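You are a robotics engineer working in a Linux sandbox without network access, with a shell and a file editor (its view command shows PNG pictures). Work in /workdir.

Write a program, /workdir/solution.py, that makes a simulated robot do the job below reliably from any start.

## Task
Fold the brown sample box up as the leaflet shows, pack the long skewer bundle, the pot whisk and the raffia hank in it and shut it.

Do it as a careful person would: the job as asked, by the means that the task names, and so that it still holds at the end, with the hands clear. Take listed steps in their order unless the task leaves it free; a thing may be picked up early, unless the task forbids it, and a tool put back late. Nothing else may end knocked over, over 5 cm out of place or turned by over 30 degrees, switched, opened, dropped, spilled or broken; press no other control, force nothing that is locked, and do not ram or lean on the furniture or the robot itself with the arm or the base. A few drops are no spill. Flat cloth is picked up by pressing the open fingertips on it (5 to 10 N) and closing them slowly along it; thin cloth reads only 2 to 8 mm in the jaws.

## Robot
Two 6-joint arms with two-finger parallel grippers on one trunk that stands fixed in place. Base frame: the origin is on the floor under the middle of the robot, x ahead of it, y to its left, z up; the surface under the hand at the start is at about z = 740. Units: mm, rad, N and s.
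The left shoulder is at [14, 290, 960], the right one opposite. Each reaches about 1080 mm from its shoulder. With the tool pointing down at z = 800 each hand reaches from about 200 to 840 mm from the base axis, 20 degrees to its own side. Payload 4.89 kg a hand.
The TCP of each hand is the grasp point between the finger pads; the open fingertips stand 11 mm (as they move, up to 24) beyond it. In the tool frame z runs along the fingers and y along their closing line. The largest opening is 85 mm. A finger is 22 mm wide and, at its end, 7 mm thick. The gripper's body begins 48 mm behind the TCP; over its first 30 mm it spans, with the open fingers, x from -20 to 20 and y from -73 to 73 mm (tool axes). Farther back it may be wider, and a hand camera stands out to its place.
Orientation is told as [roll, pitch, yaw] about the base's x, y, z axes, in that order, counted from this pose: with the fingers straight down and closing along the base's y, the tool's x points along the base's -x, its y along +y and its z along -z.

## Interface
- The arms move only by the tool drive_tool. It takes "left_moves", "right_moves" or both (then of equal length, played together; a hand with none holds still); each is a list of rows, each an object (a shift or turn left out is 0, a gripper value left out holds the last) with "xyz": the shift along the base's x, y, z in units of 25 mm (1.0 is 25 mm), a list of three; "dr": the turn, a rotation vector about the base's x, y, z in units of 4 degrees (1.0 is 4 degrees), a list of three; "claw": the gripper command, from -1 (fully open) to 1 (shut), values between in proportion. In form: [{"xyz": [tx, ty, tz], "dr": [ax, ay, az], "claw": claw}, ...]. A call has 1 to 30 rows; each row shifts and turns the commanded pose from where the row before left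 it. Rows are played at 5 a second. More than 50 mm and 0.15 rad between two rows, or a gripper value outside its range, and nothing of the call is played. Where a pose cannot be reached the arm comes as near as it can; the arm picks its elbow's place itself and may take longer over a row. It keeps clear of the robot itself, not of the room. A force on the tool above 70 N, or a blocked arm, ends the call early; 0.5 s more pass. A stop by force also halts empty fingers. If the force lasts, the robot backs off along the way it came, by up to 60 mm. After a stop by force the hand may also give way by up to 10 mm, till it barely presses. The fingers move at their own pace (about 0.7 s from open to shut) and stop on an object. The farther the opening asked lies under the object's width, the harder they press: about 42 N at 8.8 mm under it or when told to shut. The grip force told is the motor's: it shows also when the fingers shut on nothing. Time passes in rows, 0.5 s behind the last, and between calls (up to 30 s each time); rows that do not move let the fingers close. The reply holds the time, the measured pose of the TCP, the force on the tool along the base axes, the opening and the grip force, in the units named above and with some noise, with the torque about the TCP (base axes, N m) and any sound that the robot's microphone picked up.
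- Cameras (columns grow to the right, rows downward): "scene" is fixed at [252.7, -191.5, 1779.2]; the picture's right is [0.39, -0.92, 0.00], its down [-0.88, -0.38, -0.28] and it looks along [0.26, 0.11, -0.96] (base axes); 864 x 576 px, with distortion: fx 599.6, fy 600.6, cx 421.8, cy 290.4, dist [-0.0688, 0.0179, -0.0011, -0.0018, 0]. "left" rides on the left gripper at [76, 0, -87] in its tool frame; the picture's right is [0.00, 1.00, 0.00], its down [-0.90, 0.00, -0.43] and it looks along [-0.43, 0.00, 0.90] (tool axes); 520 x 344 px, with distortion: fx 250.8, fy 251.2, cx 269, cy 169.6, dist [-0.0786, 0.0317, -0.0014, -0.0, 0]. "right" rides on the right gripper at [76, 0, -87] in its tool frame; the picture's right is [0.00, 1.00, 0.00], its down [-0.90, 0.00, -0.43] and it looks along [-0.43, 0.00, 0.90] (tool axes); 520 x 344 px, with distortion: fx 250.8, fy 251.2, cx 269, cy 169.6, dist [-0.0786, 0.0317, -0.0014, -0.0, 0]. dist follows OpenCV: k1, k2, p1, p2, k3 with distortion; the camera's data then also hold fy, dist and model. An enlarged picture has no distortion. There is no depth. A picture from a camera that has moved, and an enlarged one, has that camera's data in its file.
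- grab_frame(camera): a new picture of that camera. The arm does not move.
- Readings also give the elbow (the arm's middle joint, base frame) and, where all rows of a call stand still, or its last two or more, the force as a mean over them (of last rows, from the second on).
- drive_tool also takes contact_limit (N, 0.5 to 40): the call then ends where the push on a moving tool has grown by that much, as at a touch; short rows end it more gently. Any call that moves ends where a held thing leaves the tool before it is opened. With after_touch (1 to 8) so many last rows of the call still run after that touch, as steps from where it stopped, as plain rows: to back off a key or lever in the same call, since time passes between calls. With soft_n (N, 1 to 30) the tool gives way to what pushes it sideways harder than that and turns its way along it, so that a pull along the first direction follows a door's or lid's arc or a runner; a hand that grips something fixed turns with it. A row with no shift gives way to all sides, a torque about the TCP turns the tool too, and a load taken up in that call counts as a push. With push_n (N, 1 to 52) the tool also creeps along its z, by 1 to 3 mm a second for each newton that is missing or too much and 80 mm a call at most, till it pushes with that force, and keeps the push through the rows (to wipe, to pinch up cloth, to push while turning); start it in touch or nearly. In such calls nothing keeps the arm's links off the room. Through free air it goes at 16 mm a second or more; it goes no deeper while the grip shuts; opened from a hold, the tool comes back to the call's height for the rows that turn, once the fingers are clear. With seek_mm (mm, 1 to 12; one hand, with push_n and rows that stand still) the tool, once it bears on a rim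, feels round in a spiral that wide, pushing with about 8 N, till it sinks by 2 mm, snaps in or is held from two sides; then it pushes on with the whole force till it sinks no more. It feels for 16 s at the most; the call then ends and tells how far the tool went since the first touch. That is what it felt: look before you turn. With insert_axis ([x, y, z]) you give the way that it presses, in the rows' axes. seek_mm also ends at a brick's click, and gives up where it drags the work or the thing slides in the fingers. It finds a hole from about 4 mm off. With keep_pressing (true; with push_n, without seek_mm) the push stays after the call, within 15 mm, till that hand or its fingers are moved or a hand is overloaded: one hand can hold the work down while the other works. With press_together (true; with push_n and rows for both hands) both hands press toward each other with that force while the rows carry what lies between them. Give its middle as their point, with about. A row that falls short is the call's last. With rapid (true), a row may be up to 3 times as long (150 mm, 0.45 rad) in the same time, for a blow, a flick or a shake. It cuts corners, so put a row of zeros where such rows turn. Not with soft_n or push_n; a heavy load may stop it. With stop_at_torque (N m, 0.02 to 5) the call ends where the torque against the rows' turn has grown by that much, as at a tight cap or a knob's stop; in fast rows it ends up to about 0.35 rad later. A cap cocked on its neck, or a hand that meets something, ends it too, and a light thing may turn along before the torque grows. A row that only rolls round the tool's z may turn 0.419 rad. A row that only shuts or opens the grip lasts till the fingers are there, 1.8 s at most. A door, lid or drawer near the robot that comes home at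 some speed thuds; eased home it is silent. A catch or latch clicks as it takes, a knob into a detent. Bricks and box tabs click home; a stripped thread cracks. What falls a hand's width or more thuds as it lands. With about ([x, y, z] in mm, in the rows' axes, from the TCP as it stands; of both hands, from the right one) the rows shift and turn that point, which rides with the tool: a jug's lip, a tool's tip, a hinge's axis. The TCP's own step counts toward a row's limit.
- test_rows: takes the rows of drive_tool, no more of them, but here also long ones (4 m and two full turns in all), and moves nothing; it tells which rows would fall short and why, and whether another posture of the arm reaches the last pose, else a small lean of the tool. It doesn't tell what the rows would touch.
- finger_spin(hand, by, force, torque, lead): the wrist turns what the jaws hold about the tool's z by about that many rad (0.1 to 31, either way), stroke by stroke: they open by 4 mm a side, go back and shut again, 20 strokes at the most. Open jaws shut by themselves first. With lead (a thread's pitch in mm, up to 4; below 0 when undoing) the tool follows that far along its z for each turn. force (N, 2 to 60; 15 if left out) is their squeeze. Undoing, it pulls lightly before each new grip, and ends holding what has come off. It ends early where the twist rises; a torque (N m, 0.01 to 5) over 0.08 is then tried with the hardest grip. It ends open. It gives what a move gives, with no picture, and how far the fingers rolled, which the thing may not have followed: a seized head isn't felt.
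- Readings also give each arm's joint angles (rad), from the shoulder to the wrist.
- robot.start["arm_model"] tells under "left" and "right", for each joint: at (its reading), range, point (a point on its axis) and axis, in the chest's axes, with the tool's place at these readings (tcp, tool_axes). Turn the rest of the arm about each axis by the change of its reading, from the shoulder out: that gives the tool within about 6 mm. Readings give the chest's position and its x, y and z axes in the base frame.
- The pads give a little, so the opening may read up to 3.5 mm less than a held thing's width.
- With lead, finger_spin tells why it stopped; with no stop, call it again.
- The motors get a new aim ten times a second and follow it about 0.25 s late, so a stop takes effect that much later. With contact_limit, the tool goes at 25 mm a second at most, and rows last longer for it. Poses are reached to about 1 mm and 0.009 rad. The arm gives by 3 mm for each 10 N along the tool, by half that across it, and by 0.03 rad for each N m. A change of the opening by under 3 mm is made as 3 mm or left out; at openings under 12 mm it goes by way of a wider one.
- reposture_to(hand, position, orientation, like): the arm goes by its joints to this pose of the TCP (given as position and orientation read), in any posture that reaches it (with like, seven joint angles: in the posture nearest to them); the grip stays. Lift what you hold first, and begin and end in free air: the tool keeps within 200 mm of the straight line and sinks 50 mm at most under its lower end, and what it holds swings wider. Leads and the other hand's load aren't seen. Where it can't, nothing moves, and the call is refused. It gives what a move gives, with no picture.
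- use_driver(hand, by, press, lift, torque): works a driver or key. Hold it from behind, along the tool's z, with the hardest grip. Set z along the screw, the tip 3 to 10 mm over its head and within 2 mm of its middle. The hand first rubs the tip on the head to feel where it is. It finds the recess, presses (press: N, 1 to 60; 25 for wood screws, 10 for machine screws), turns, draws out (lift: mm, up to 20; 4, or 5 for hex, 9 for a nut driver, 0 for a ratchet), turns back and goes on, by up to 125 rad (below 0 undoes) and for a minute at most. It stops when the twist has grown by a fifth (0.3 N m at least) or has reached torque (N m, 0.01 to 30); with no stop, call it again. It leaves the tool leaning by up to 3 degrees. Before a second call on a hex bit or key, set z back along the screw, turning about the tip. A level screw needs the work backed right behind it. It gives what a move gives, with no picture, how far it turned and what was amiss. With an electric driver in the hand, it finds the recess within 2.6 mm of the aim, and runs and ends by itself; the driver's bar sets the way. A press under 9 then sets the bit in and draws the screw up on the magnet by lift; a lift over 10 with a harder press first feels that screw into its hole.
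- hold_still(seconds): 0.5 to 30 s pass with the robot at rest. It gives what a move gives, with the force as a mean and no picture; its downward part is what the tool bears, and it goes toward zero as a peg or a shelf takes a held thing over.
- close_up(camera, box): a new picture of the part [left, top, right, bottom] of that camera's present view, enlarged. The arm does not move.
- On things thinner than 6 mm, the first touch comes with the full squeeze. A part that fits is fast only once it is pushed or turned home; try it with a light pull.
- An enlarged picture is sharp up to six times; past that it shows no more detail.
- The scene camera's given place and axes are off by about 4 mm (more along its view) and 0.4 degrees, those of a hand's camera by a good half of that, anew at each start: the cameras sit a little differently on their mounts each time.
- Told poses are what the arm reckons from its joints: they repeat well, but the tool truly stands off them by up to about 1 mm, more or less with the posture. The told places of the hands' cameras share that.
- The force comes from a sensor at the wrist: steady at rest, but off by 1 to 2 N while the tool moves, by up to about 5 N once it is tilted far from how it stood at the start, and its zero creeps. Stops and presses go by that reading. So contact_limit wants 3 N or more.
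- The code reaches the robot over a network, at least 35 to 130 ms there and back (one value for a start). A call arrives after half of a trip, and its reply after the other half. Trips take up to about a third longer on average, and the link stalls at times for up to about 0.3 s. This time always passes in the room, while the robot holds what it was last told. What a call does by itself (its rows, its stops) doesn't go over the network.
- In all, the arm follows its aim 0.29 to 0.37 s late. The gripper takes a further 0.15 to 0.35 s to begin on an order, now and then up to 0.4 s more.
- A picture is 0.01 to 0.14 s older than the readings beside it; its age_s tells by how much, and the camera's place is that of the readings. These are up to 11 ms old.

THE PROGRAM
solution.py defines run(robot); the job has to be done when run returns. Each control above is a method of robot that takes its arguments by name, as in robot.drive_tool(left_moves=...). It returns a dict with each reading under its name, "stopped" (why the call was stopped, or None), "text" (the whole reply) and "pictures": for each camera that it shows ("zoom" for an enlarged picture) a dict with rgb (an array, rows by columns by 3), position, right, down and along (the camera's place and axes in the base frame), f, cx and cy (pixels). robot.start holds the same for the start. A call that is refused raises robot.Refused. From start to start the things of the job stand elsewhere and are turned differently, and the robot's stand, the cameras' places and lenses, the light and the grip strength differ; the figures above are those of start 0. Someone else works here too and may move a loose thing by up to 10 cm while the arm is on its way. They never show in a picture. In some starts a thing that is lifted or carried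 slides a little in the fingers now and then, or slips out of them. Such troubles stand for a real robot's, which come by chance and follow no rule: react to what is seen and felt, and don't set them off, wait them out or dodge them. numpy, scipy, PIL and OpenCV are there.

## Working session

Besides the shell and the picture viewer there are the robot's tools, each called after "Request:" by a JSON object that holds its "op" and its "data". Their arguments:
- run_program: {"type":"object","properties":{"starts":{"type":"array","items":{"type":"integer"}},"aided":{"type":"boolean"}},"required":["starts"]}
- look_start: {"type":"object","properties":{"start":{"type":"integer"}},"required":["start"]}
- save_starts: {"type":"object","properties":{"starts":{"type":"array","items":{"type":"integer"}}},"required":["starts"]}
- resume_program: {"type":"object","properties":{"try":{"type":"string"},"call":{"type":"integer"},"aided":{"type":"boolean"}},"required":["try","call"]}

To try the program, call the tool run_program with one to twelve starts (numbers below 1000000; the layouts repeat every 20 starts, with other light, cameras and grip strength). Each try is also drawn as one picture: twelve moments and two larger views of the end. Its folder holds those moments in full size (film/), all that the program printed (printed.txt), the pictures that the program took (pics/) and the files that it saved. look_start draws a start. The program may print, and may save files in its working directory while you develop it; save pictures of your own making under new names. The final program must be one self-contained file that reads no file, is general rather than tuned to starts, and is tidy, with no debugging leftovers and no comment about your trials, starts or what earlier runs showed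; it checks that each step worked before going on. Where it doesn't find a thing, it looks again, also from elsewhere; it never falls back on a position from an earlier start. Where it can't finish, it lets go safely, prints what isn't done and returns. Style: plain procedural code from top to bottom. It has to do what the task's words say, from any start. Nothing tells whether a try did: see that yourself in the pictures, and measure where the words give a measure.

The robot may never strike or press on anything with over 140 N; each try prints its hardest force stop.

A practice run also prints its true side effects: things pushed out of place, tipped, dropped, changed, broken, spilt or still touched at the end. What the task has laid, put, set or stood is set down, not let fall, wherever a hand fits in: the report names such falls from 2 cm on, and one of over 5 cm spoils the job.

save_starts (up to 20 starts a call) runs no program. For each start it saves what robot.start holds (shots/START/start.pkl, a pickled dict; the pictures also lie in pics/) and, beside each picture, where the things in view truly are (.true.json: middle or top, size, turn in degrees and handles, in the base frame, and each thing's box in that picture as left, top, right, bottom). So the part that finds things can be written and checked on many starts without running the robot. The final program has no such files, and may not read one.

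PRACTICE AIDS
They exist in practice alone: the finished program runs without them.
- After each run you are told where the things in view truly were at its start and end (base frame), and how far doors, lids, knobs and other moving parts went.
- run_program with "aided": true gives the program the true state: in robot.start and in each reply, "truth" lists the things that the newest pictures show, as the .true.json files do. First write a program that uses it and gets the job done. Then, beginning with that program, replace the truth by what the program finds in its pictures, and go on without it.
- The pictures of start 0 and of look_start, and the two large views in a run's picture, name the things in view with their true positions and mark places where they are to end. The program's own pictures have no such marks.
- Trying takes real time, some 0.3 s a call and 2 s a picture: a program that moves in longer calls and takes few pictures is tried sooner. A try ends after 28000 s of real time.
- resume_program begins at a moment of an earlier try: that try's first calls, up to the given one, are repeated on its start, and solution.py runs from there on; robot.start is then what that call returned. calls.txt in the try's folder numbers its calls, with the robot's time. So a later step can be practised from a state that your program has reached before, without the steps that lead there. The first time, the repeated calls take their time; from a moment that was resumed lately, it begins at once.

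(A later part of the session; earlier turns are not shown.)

```bash
cd /workdir && cat src/e_pack.py; cat dev/hook.py dev/d_all.py dev/d_res.py
```

```text
# ---------------------------------------------------------------- packing

# For each of the goods: its width where it is gripped, its lane in the box (v), and its coloured stretches
# (from, to, width) along its length. The first colour tells it from everything else.
GOODS = {
    'skewer bundle': (23, -35, {'red': [(-55, -43, 22), (-6, 6, 22), (43, 55, 22)], 'straw': [(-80, 80, 23)]}),
    'pot whisk': (22, 0.5, {'blue': [(-73, -35, 18)], 'straw': [(-35, 20, 19), (20, 73, 28)],
                            'streaky': [(-35, 20, 19), (20, 73, 28)]}),
    'raffia hank': (28, 37.5, {'yellow': [(-70, -17, 28), (17, 70, 28)]}),
}
CARRY = 54  # the fingertips' height at which the goods just clear the walls


def colours(view):
    """How much each pixel of a view looks like each of the goods' colours, from 0 to 1."""
    def ramp(values, low, high):
        return np.clip((values - low) / (high - low), 0, 1)

    red, green, blue = cv2.split(cv2.GaussianBlur(view['rgb'], (0, 0), 0.7))
    total = red + green + blue + 20
    rosy, golden = (red - green) / total, (green - blue) / total
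    grain = cv2.GaussianBlur(np.abs(total / cv2.medianBlur(total, 5) - 1), (0, 0), 2)
    straw = ramp(golden, 0.02, 0.05) * ramp(np.abs(rosy - golden + 0.01), 0.07, 0.03)
    return {'red': ramp(rosy - golden, 0.15, 0.23), 'yellow': ramp(golden - rosy, 0.06, 0.12),
            'blue': ramp(-golden, 0.1, 0.14), 'straw': straw, 'streaky': straw * ramp(grain, 0.01, 0.03)}


def stencil(stretches, angle, cell):
    """Weights that count a colour for the stretches, turned by the angle, and against the strip around them."""
    grid = np.arange(-(90 // cell), 90 // cell + 1) * cell
    x, y = np.meshgrid(grid, grid, indexing='ij')
    length, across = x * cos(angle) + y * sin(angle), y * cos(angle) - x * sin(angle)
    beyond = np.min([np.maximum(np.abs(length - (start + end) / 2) - (end - start) / 2, np.abs(across) - width / 2)
                     for start, end, width in stretches], axis=0)
    inside = np.clip(0.5 - beyond / cell, 0, 1)
    around = np.clip(0.5 - (beyond - 8) / cell, 0, 1) - inside
    return (inside / inside.sum() - around / around.sum()).astype(np.float32)


def spot_good(view, name, place, reach, height=19.):
    """The place and heading of one of the goods, if the view shows it within reach of the place."""
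    images, pattern = colours(view), GOODS[name][2]
    angles = np.arange(0, 360, 5)
    for cell in (3, 1):
        offsets = np.arange(-((reach + 90) // cell), (reach + 90) // cell + 1) * cell
        maps = {colour: from_above(view, images[colour], place[0] + offsets, place[1] + offsets, height)
                for colour in pattern}
        found = []
        for angle in angles:
            key, *others = [np.maximum(cv2.matchTemplate(maps[colour], stencil(stretches, angle, cell), cv2.TM_CCORR), 0)
                            for colour, stretches in pattern.items()]
            _, score, _, (column, row) = cv2.minMaxLoc(key * (1 + sum(others)))
            found.append((score, key[row, column], angle, row + 90 // cell, column + 90 // cell))
        _, certainty, angle, row, column = max(found)
        place = np.array([place[0] + offsets[row], place[1] + offsets[column], TABLE])
        angles, reach = angle + np.arange(-6, 7), 8
    return (place, angle) if certainty > 0.4 else None


def in_box_axes(point):
    return rot(UP, -box['yaw']) @ (point - at(0, 0, 0))


def in_lane(name, spot):
    u, v, _ = in_box_axes(spot[0])
    return abs(u) < 16 and abs(v - GOODS[name][1]) < 8 and abs(wrap(2 * (spot[1] - box['yaw']))) < 14


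def seek_good(name):
    """Look for one of the goods from one place after another."""
    for x, y, height in ((310, -270, 480), (330, -30, 480), (450, -450, 420), (480, -150, 400), (350, -250, 330)):
        travel({'right': camera_at(np.array([x, y, TABLE + height]), 180)})
        spot = spot_good(snap('right'), name, (x + 200, y), 330)
        if spot:
            return spot
    raise Trouble(f'the {name} cannot be found')


def holding(name):
    return abs(reading('right', 'opening') - GOODS[name][0]) < 11 and reading('right', 'finger_force') > 10


def pick(name, spot):
    """Line up over one of the goods, look again and lift it. Returns whether it is in the fingers."""
    def above(z, opening):
        return tip(spot[0] + UP * z, upright(195 + wrap(2 * (spot[1] - 195)) / 2), opening)

    for _ in range(3):
        before = above(170, 85.)
        travel({'right': before})
        spot = spot_good(snap('right'), name, spot[0], 120)
        if not spot:
            return False
        if np.linalg.norm(above(170, 85.)[0] - before[0]) < 15:
            break
    width = GOODS[name][0]
    opening = width + (8 if np.all(np.abs(in_box_axes(spot[0])[:2]) < (110, 66)) else 24)
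    travel({'right': above(70, opening)})
    move('right', above(7, opening), step=5, contact_limit=8)
    grip = *above(max(7, height_of('right')), width)[:2], 0.
    move('right', *[grip] * 7)
    if not holding(name):
        move('right', *[shifted('right', 0, opening)] * 3)
    move('right', shifted('right', UP * (CARRY - 7)), step=10)
    return holding(name)


def set_down(name, place, axes):
    """Lower what is held until it rests and let it go, unless it rests on something high. Returns whether it did."""
    move('right', tip(place + UP * 2, axes), step=4, contact_limit=8)
    if holding(name) and height_of('right') > 20:
        move('right', tip(place + UP * CARRY, axes), step=10)
        return False
    move('right', *[shifted('right', UP, GOODS[name][0] + 6)] * 5)
    move('right', shifted('right', UP * 60), step=12)
    return True


def put_in(name):
    """Carry what is held to its lane, and back to where it came from if there is no room."""
    def lane(u=0.):
        return at(u, GOODS[name][1], 0)

    home, home_axes = fingertips('right') * (1, 1, 0) + UP * TABLE, state['right'][1]
    for _ in range(2):
        locate([snap('left')])
        move('right', tip(lane() + UP * CARRY, orient((-1, 0))), step=20, turn=6)
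    if not holding(name):
        return
    spot = spot_good(snap('right'), name, lane(), 45, CARRY + 11)
    place = lane(-in_box_axes(spot[0])[0] if spot else 0)
    move('right', tip(place + UP * CARRY, orient((-1, 0))), step=10)
    if not set_down(name, place, orient((-1, 0))):
        move('right', tip(home + UP * CARRY, home_axes), step=20, turn=6)
        set_down(name, home, home_axes)


def pack():
    """Lay the goods side by side in the box, in their order, until one look shows each in its lane."""
    for _ in range(12):
        hover('right', lambda: tip(at(0, 0, 190), orient((-1, 0)), 85.))
        view = snap('right')
        spots = {name: spot_good(view, name, at(0, 0, 0), 130) for name in GOODS}
        left_out = [name for name, spot in spots.items() if not (spot and in_lane(name, spot))]
        if not left_out:
            return
        name = left_out[0]
        if pick(name, spots[name] or seek_good(name)):
            put_in(name)
    raise Trouble('the goods do not all lie in the box')


# ---------------------------------------------------------------- shutting

def guide_flap():
    """Stand the right hand on the front wall like a shoehorn: it holds the box, and the flap slides in along it."""
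    def pose(z=60):
        return tip(at(0, -59, z), orient((0, -1), (0, -14)), x=-10.5)

    hover('right', pose)
    move('right', pose(44), step=3)
    keep_pressing('right', 20)


def shut_lid():
    guesses = [{'back wall': wall, 'lid': lid} for wall, lids in ((88, (92, 84, 76, 66, 55)), (65, (0, 25, 45, 65)),
                                                                   (45, (0, 15, 30, 45))) for lid in lids]
    for _ in range(4):
        if box['back wall'] + box['lid'] < 160:
            guide_flap()
            push_back_wall_up()
            move('left', *[behind_lid(90, a, 62, 1) for a in (15, 30, 45, 55, 65, 72, 78, 86) if a > box['lid']], step=5)
            move('right', shifted('right', UP * 12), shifted('right', along(0, -25, 22)), step=4)
            state['right'] = measured('right')
            travel({'right': aside('right')})
        else:
            hover('left', lambda: behind_lid(90, 60, 62))
        move('left', *[behind_lid(90, 92, 62, 4)] * 15, step=5)
        went_home = height_of('left') < 44
        move('left', shifted('left', UP * 30), step=5)
        look('left', 0, guesses, 300)
        if went_home and box['back wall'] > 80 and box['back wall'] + box['lid'] > 173:
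            return
    raise Trouble('the lid does not stay shut')
# development only: truth log, clearance check, checkpoints
import pickle, sys, time, os
np.set_printoptions(suppress=True, precision=1, linewidth=200)
_ns = {'np': np, 'math': math, 'rot': rot, 'reach': finger_reach, 'HANDS': ('left', 'right')}
exec(open('/workdir/dev/clear.py').read(), _ns)
TR = {}; DEV = {'n': 0, 'log': open('log.txt', 'w'), 'tags': [], 'pics': 0}
SHORT = {'left side': 'near side', 'right side': 'far side', 'left front ear': 'near front ear', 'right front ear': 'far front ear', 'left back ear': 'near back ear', 'right back ear': 'far back ear', 'front wall': 'front wall', 'wall top': 'wall top', 'inner wall': 'inner wall', 'back wall': 'back wall', 'lid': 'lid', 'left lid wing': 'near wing', 'right lid wing': 'far wing', 'lid flap': 'flap'}
def ab(n): return ''.join(w[0] for w in n.split()).upper() if ' ' in n else n[:3].upper()
def log(*a): print(*a, file=DEV['log'], flush=True)
def true_pose():
    b = TR.get('brown sample box')
    if not b: return None
    a = math.radians(b['yaw']); A = [(0, 0)]; P = [b['centre'][:2]]
    for n, q in {'front wall': (0, -69), 'back wall': (0, 69), 'left side': (-111.5, 0), 'right side': (111.5, 0)}.items():
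        if n in TR and TR[n]['t'] == b['t']: A.append(q); P.append(TR[n]['pivot'][:2])
    A = np.array(A, float); P = np.array(P, float)
    if len(A) > 2:
        a0 = A - A.mean(0); p0 = P - P.mean(0); a += math.radians(wrap(math.degrees(math.atan2((a0[:, 0] * p0[:, 1] - a0[:, 1] * p0[:, 0]).sum(), (a0 * p0).sum()) - a))) / 2
    o = P.mean(0) - rot(UP, math.degrees(a))[:2, :2] @ A.mean(0)
    return o[0], o[1], math.degrees(a), b['tilt'], b['t']
def true_text():
    t = true_pose()
    if not t: return ''
    return f"|d {t[0]-box['x']:.1f},{t[1]-box['y']:.1f},{wrap(t[2]-box['yaw']):.1f}{' tilt%d' % t[3] if t[3] else ''}{'' if t[4] == DEV['n'] else '?'} " + ' '.join(
        f"{ab(k)}={TR[n]['now']:.0f}" for n, k in SHORT.items() if n in TR and TR[n]['t'] == DEV['n'] and abs(TR[n]['now']) > 1.5 and abs(TR[n]['now'] - DEV.get('shown', {}).get(n, 0)) > 1.5 and DEV.setdefault('shown', {}).__setitem__(n, TR[n]['now']) is None)
def where():
    f = sys._getframe(2); out = []
    while f and len(out) < 1:
        if f.f_code.co_name not in ('drive', 'move', 'call', 'play', '_drive', '<lambda>', '<listcomp>', '<dictcomp>', 'wrapped', 'travel', 'snap'): out.append(f"{f.f_code.co_name}:{f.f_lineno}")
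        f = f.f_back
    return '<'.join(out)
class Spy:
    def __init__(s, robot): s.r = robot; s.start = robot.start; s.Refused = robot.Refused; s.keep(robot.start)
    def keep(s, r):
        for t in r.get('truth') or []: TR[t['name'].replace('brown sample box ', '')] = dict(t, t=DEV['n'])
    def __getattr__(s, name):
        def call(**kw):
            r = getattr(s.r, name)(**kw); DEV['n'] += 1; s.keep(r)
            if name in ('drive_tool', 'hold_still'):
                state['reply'] = r; txt = f"[{DEV['n']}] {where()} "; B = rot(UP, box['yaw']); f = lambda v, n=1: ','.join(f'{x:.{n}f}' for x in v)
                for h in SIDE:
                    if h + '_moves' in kw or name == 'hold_still':
                        w = float(reading(h, 'opening')); p, R, _ = measured(h)
                        txt += f"{h[0].upper()}({f(B.T @ (p + R[:, 2] * finger_reach(min(w, 85)) - at(0, 0, 0)))}) F({f(B.T @ reading(h, 'contact_force'), 0)}) w{w:.1f}{'/%.0fN' % reading(h, 'finger_force') if reading(h, 'finger_force') > 4 else ''} "
                txt += true_text()
                for l in r['text'].split('\n'):
                    if not l.startswith(('t:', 'left_', 'right_', 'chest', 'left joints', 'right joints', 'stops so far')): txt += ' // ' + l[:90]
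                log(txt)
            elif name == 'test_rows': log(f"[{DEV['n']}] test", r['text'][:300])
            return r
        return call
_pace = pace
def pace(paths, step, turn):
    rows = _pace(paths, step, turn); g = (1e9, ''); fl = (1e9, '')
    for row in rows[::2] + rows[-1:]:
        st = {h: row[h][1] if h in row else measured(h) for h in SIDE}
        g = min(g, _ns['gap'](st['left'], st['right']))
        for h in row: fl = min(fl, _ns['floor_gap'](st[h]))
    if g[0] < 12: log(f'  hands gap {g[0]:.0f} {g[1]}')
    if fl[0] < 0: log(f'  floor gap {fl[0]:.0f} {fl[1]}')
    return rows
_snap = snap
def snap(camera):
    v = _snap(camera); DEV['pics'] += 1
    with open('views.pkl', 'ab') as f: pickle.dump({'n': DEV['n'], 'camera': camera, 'where': where(), 'box': dict(box), 'true': true_pose(), 'TR': {k: t for k, t in TR.items() if t['t'] == DEV['n']}, 'mount': dict(state['mount'])}, f)
    return v
_fit = fit
def fit(views, pose, *a, **k):
    p, share = _fit(views, pose, *a, **k); DEV['share'] = share
    if k.get('camera'):
        t = true_pose(); log('  calib', k['camera'], np.round(state['mount'][k['camera']] * [1, 1, 1, 10, 10, 10], 1), f'share {share:.2f}', t and f"err {p['x']-t[0]:.1f},{p['y']-t[1]:.1f},{wrap(p['yaw']-t[2]):.1f}")
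    return p, share
_locate = locate
def locate(views, guesses=({},)):
    ok = _locate(views, guesses); inv = {v: k for k, v in SHORT.items()}; t = true_pose()
    log(f"  [{DEV['n']}] LOCATE {ok} {DEV['share']:.2f} at {box['x']:.1f},{box['y']:.1f},{box['yaw']:.1f}", t and f"err {box['x']-t[0]:.1f},{box['y']-t[1]:.1f},{wrap(box['yaw']-t[2]):.1f}", ' '.join(f"{ab(n)}={box[n]:.0f}({TR[inv[n]]['now']:.0f})" if inv.get(n) in TR else f"{ab(n)}={box[n]:.0f}" for n in guesses[0]))
    return ok
def checkpoint(tag):
    pickle.dump(({k: v for k, v in state.items() if k not in ('robot', 'reply')}, dict(box), DEV['n']), open(f'cp_{tag}.pkl', 'wb')); log(f"== checkpoint {tag} call {DEV['n']} t={state['reply']['t']}")
def restore(run_name, tag):
    st, b, n = pickle.load(open(f'/workdir/runs/{run_name}/cp_{tag}.pkl', 'rb')); state.update(st); box.update(b); DEV['n'] = n
_spot = spot_good
def spot_good(view, name, place, reach, height=19.):
    s = _spot(view, name, place, reach, height); t = TR.get('long skewer bundle' if 'skewer' in name else name); t = t if t and t['t'] == DEV['n'] else None
    if s or (t and np.abs(np.subtract(t['centre'][:2], place[:2])).max() < reach):
        log(f"  [{DEV['n']}] SPOT {name}", s and f"uv {in_box_axes(s[0])[:2].round(0)} a {wrap(s[1]-box['yaw']):.0f}", t and (f"err {s[0][0]-t['centre'][0]:.0f},{s[0][1]-t['centre'][1]:.0f},{wrap(2*(s[1]-t['yaw']))/2:.0f} z{t['centre'][2]-TABLE:.0f} tilt{t['tilt']}" if s else f"MISSED {t['centre']}"))
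    return s
def resume_steps(robot, run_name, tag, first, before=None):
    begin(Spy(robot)); restore(run_name, tag); log('resumed')
    if before: before()
    for step in STEPS[first:]:
        if not attempt(*step): return
    print('The box is folded, packed and shut.')
_attempt = attempt
def attempt(what, *a):
    r = _attempt(what, *a)
    if r: checkpoint(str([s[0] for s in STEPS].index(what)))
    return r
_withdraw = withdraw
def withdraw():
    log('TROUBLE', sys.exc_info()[1]); DEV['troubles'] = DEV.get('troubles', 0) + 1; _withdraw()
    if DEV['troubles'] > 2: raise SystemExit
_run = run
def run(robot):
    try: _run(Spy(robot))
    except SystemExit: pass
exec(open('/workdir/dev/d_all.py').read())
def run(robot):
    def before():
        state['gain'] = dict.fromkeys(SIDE, 1.); let_go('left')
    try: resume_steps(robot, '046_start36', 'fold_ears_front', 4, before)
    except SystemExit: pass
```

```bash
cd /workdir && ls runs | tail -20; head -70 runs/046_start36/log.txt | cut -c1-260
```

```text
033_start20
034_start20
035_start20
036_start20
037_start20
038_start20
039_start20
040_start20
041_start20
042_start0
043_start20
044_start29
045_start20
045_start25
046_start20
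046_start29
046_start32
046_start36
047_start36
048_start36
[1] survey:463 L(469.2,364.1,461.4) F(0,0,-0) w85.1 R(469.7,-163.9,461.5) F(0,-0,0) w85.1 |d 438.0,25.0,-3.0 
[4] survey:467 L(406.3,159.9,301.8) F(-1,0,-0) w85.1 |d 438.0,25.0,-2.8 
[6] survey:467 L(450.8,66.4,302.2) F(-0,0,-0) w85.1 |d 438.0,25.0,-2.8 
[8] survey:469 L(471.1,363.6,462.6) F(-0,-0,0) w85.1 |d 438.0,25.0,-3.0 
[9] survey:467 R(405.9,40.2,301.4) F(-0,-0,0) w85.1 |d 438.0,25.0,-2.8 
[11] survey:467 R(450.7,133.6,301.6) F(0,0,0) w85.1 |d 438.0,25.0,-2.8 
[13] survey:469 R(470.9,-163.1,461.7) F(-0,0,-0) w85.1 |d 438.0,25.0,-3.0 
  calib left [ 0.2 -0.6 -0.3 -2.3  0.5  0. ] share 0.99 err -0.5,1.0,0.3
  calib right [ 0.9  2.3  1.3 -1.3  1.8 -0.8] share 0.97 err 0.3,0.7,0.3
[14] feel_table:496 L(0.1,-0.7,26.1) F(-0,-0,-0) w0.0/33N |d 0.5,-1.0,-0.1 
[15] feel_table:497 L(0.6,-1.1,2.6) F(-0,0,0) w0.0/31N |d 0.5,-1.0,-0.1  // stopped in row 14 (left hand): the force on the tool changed by as much as was asked; the 
[16] feel_table:501 L(16.9,338.9,462.2) F(0,0,-0) w85.1 |d 0.5,-1.0,-0.3 
[17] feel_table:496 R(-0.7,0.6,24.6) F(-0,0,0) w0.0/30N |d 0.5,-1.0,-0.1 
[18] feel_table:497 R(-0.5,0.6,2.8) F(0,0,1) w0.0/31N |d 0.5,-1.0,-0.1  // stopped in row 13 (right hand): the force on the tool changed by as much as was asked; the
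[19] feel_table:501 R(42.2,-188.3,462.3) F(-0,1,0) w85.1 |d 0.5,-1.0,-0.3 
[20] slide_blank:538 L(-154.6,127.9,200.1) F(-1,0,-0) w0.0/33N R(130.5,-131.6,200.4) F(0,-1,0) w0.0/33N |d 0.5,-1.0,-0.1 
  [22] LOCATE True 0.92 at 438.2,25.6,-2.7 err 0.2,0.6,0.1 
[23] slide_blank:541 L(-154.5,128.0,12.5) F(-1,0,-0) w0.0/34N R(131.3,-131.6,12.1) F(-0,-0,0) w0.0/33N |d -0.2,-0.6,-0.1 
[24] slide_blank:542 L(-154.4,127.8,0.3) F(-3,2,10) w0.0/33N R(131.1,-131.6,0.1) F(-0,0,-0) w0.0/33N |d -0.2,-0.6,-0.1 
[25] slide_blank:546 L(-153.1,127.0,0.1) F(-0,0,1) w0.0/33N R(130.6,-131.2,-0.0) F(-2,-0,4) w0.0/33N |d -0.2,-0.6,-0.1  // stopped in row 3 (left hand): the force on the tool changed by as much as was asked; the c
[26] slide_blank:549 L(-153.9,127.5,199.7) F(-1,0,-1) w0.0/33N R(130.2,-131.3,199.3) F(-0,0,0) w0.0/33N |d -0.2,-0.6,-0.1 
[27] lay_square:565 L(15.7,339.0,460.9) F(-1,-0,-0) w85.1 R(40.8,-188.6,460.9) F(1,0,-0) w85.1 |d -0.2,-0.6,-0.3 
  [29] LOCATE True 0.98 at 438.2,26.2,-2.7 err 0.2,1.2,0.3 
[30] slide_blank:538 L(-154.7,127.6,199.2) F(-1,1,0) w0.0/33N R(130.4,-132.4,199.3) F(0,0,0) w0.0/33N |d -0.2,-1.2,-0.1 
  [32] LOCATE True 0.91 at 438.2,25.6,-2.7 err 0.2,0.6,0.1 
[33] slide_blank:541 L(-154.3,127.3,11.4) F(-0,0,-1) w0.0/34N R(131.5,-132.1,11.2) F(0,1,0) w0.0/33N |d -0.2,-0.6,-0.1 
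[34] slide_blank:542 L(-154.6,127.4,0.2) F(-2,2,6) w0.0/33N R(131.2,-132.5,0.1) F(-0,-1,4) w0.0/33N |d -0.2,-0.6,-0.1 
[35] slide_blank:546 L(-151.7,125.4,0.1) F(-0,1,-0) w0.0/34N R(128.8,-130.1,0.2) F(-0,0,-0) w0.0/33N |d -0.2,-0.6,-0.1  // stopped in row 3 (left hand): the force on the tool passed its limit at 70 N (the readings
[36] slide_blank:549 L(-151.6,125.3,199.8) F(-1,0,-0) w0.0/33N R(129.2,-130.5,200.3) F(-0,-0,0) w0.0/33N |d -0.2,-0.6,-0.1 
[37] lay_square:565 L(16.7,339.8,461.1) F(-1,1,-0) w85.1 R(40.4,-188.5,461.5) F(0,-0,-0) w85.1 |d -0.2,-0.6,-0.3 
  [39] LOCATE True 0.99 at 438.1,26.2,-2.7 err 0.1,1.2,0.3 
[40] slide_blank:538 L(-153.7,128.6,200.0) F(-1,1,0) w0.0/29N R(130.8,-132.5,200.0) F(0,0,0) w0.0/33N |d -0.1,-1.2,-0.1 
  [42] LOCATE True 0.92 at 438.1,25.6,-2.7 err 0.1,0.6,0.0 
[43] slide_blank:541 L(-154.2,128.1,11.7) F(-1,0,0) w0.0/30N R(130.8,-132.1,12.0) F(-0,-0,0) w0.0/34N |d -0.1,-0.6,-0.0 
[44] slide_blank:542 L(-154.2,128.0,-0.0) F(-1,0,-0) w0.0/30N R(130.5,-131.8,-0.0) F(-0,-0,2) w0.0/32N |d -0.1,-0.6,-0.0 
[45] slide_blank:546 L(-154.1,127.8,0.0) F(-0,-0,2) w0.0/30N R(130.3,-131.8,0.1) F(-0,-0,0) w0.0/33N |d -0.1,-0.6,-0.0  // stopped in row 2 (left hand): the force on the tool changed by as much as was asked; the c
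[46] slide_blank:549 L(-154.5,128.2,199.1) F(-0,1,-0) w0.0/30N R(130.3,-132.0,199.1) F(0,-0,-0) w0.0/33N |d -0.1,-0.6,-0.0 
[47] lay_square:565 L(15.7,339.7,460.7) F(-1,0,-0) w85.1 R(40.8,-188.2,460.7) F(0,-0,0) w85.1 |d -0.1,-0.6,-0.3 
  [49] LOCATE True 0.99 at 438.0,26.1,-2.7 err 0.0,1.1,0.3 
[50] slide_blank:538 L(-154.3,128.5,199.1) F(-1,0,-0) w0.0/33N R(130.4,-131.5,198.9) F(0,0,0) w0.0/33N |d -0.0,-1.1,-0.1 
  [52] LOCATE True 0.95 at 438.4,25.9,-2.7 err 0.4,0.9,0.0 
[53] slide_blank:541 L(-153.8,128.1,10.8) F(-1,0,-1) w0.0/32N R(130.5,-131.0,10.4) F(-0,0,0) w0.0/33N |d -0.4,-0.9,-0.0 
[54] slide_blank:542 L(-154.0,128.1,0.2) F(-1,2,5) w0.0/33N R(130.6,-131.1,0.2) F(-1,-0,3) w0.0/33N |d -0.4,-0.9,-0.0 
[55] slide_blank:546 L(-151.2,126.6,0.1) F(1,-0,3) w0.0/33N R(129.8,-130.1,0.0) F(-2,1,4) w0.0/33N |d -0.4,-0.9,-0.0  // stopped in row 3 (left hand): the force on the tool changed by as much as was asked; the c
[56] slide_blank:549 L(-153.0,127.5,198.5) F(-1,0,-1) w0.0/34N R(129.6,-130.5,198.8) F(0,0,0) w0.0/33N |d -0.4,-0.9,-0.0 
[57] lay_square:565 L(13.9,339.8,459.8) F(-1,0,-0) w85.1 R(40.0,-188.6,460.1) F(0,1,-0) w84.7 |d -0.4,-0.9,-0.3 
[58] lay_square:565 L(15.8,338.7,462.0) F(-0,1,-0) w85.1 R(40.7,-189.2,461.7) F(0,0,0) w84.7 |d -0.4,-0.9,-0.3 
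  [60] LOCATE True 0.98 at 438.1,26.0,-2.7 err 0.1,1.0,0.3 
[61] slide_blank:538 L(-154.9,127.7,200.5) F(-1,0,0) w0.0/30N R(130.7,-131.5,200.2) F(0,1,0) w0.0/33N |d -0.1,-1.0,-0.1 
  [63] LOCATE True 0.94 at 438.2,25.7,-2.7 err 0.2,0.7,0.1 
[64] slide_blank:541 L(-154.6,128.1,12.4) F(-1,1,-0) w0.0/30N R(131.5,-130.9,11.8) F(0,0,0) w0.0/33N |d -0.2,-0.7,-0.1 
[65] slide_blank:542 L(-154.5,127.9,0.1) F(-1,0,-0) w0.0/29N R(130.8,-131.6,0.1) F(0,1,2) w0.0/33N |d -0.2,-0.7,-0.1 
[66] slide_blank:546 L(-152.8,210.7,0.3) F(-1,1,-0) w0.0/30N R(116.7,-18.8,-0.1) F(-2,-1,4) w0.0/33N |d -5.0,98.5,1.8 
[67] slide_blank:548 L(-161.7,214.1,0.4) F(-1,1,-0) w0.0/29N R(121.5,-22.8,-0.0) F(-0,0,-0) w0.0/34N |d -4.8,98.5,1.8 
[68] slide_blank:549 L(-161.1,214.6,200.2) F(-1,0,-1) w0.0/29N R(121.4,-23.2,199.4) F(-0,0,-0) w0.0/33N |d -4.8,98.5,1.8 
[69] lay_square:565 L(38.8,240.4,460.9) F(-0,-0,-1) w85.1 R(39.6,-289.1,461.2) F(0,1,-0) w85.1 |d 1.0,-0.0,-1.0 
  [71] LOCATE True 0.99 at 433.5,125.5,-0.7 err 0.5,1.5,0.3 
== checkpoint lay_square call 71 t=150.4
rise {'left': np.float64(0.43624302151420125), 'right': np.float64(0.2357098253148706)}
[72] hold_down:254 L(-29.7,349.5,260.2) F(-0,0,-0) w0.0/33N R(-43.5,-8.6,15.5) F(-1,1,0) w0.0/33N |d -0.1,-1.3,-0.2 
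[73] hold_down:255 R(-43.8,-8.8,8.0) F(-2,1,3) w0.0/31N |d 0.3,-1.3,-0.1 
[74] keep_pressing:244 R(-43.5,-8.6,7.4) F(-7,-3,37) w0.0/31N |d 0.3,-1.1,-0.1 
[75] look:440 L(-0.3,34.0,281.9) F(-1,0,-0) w85.1 |d 0.3,-1.1,-0.1 
  [76] LOCATE True 0.93 at 433.0,125.0,-0.9 err -0.8,0.6,0.0 FS=-1(0) FFE=-0(-0) FBE=1(0)
[77] prise:588 L(121.3,-0.2,11.6) F(-0,1,-1) w70.5 |d 0.8,-0.6,-0.0 
[78] prise:590 L(112.6,0.0,4.8) F(23,2,-0) w73.2/12N |d 0.2,-0.2,-0.0 FS=3
[79] prise:593 L(99.3,0.0,32.1) F(10,3,4) w72.0/7N |d 0.2,-0.2,-0.0 FS=50
[80] prise:594 L(122.2,-0.8,9.4) F(-1,1,0) w70.5 |d 0.2,-0.2,-0.0 FS=23
[81] fold_over:605 L(81.2,-1.1,31.6) F(4,0,-4) w70.5 |d 0.2,-0.2,-0.0 FS=84
[82] fold_over:608 L(70.5,-1.1,12.2) F(7,4,20) w31.5/5N |d 0.2,-0.2,-0.0 FS=161 FFE=-79 FBE=-79
```

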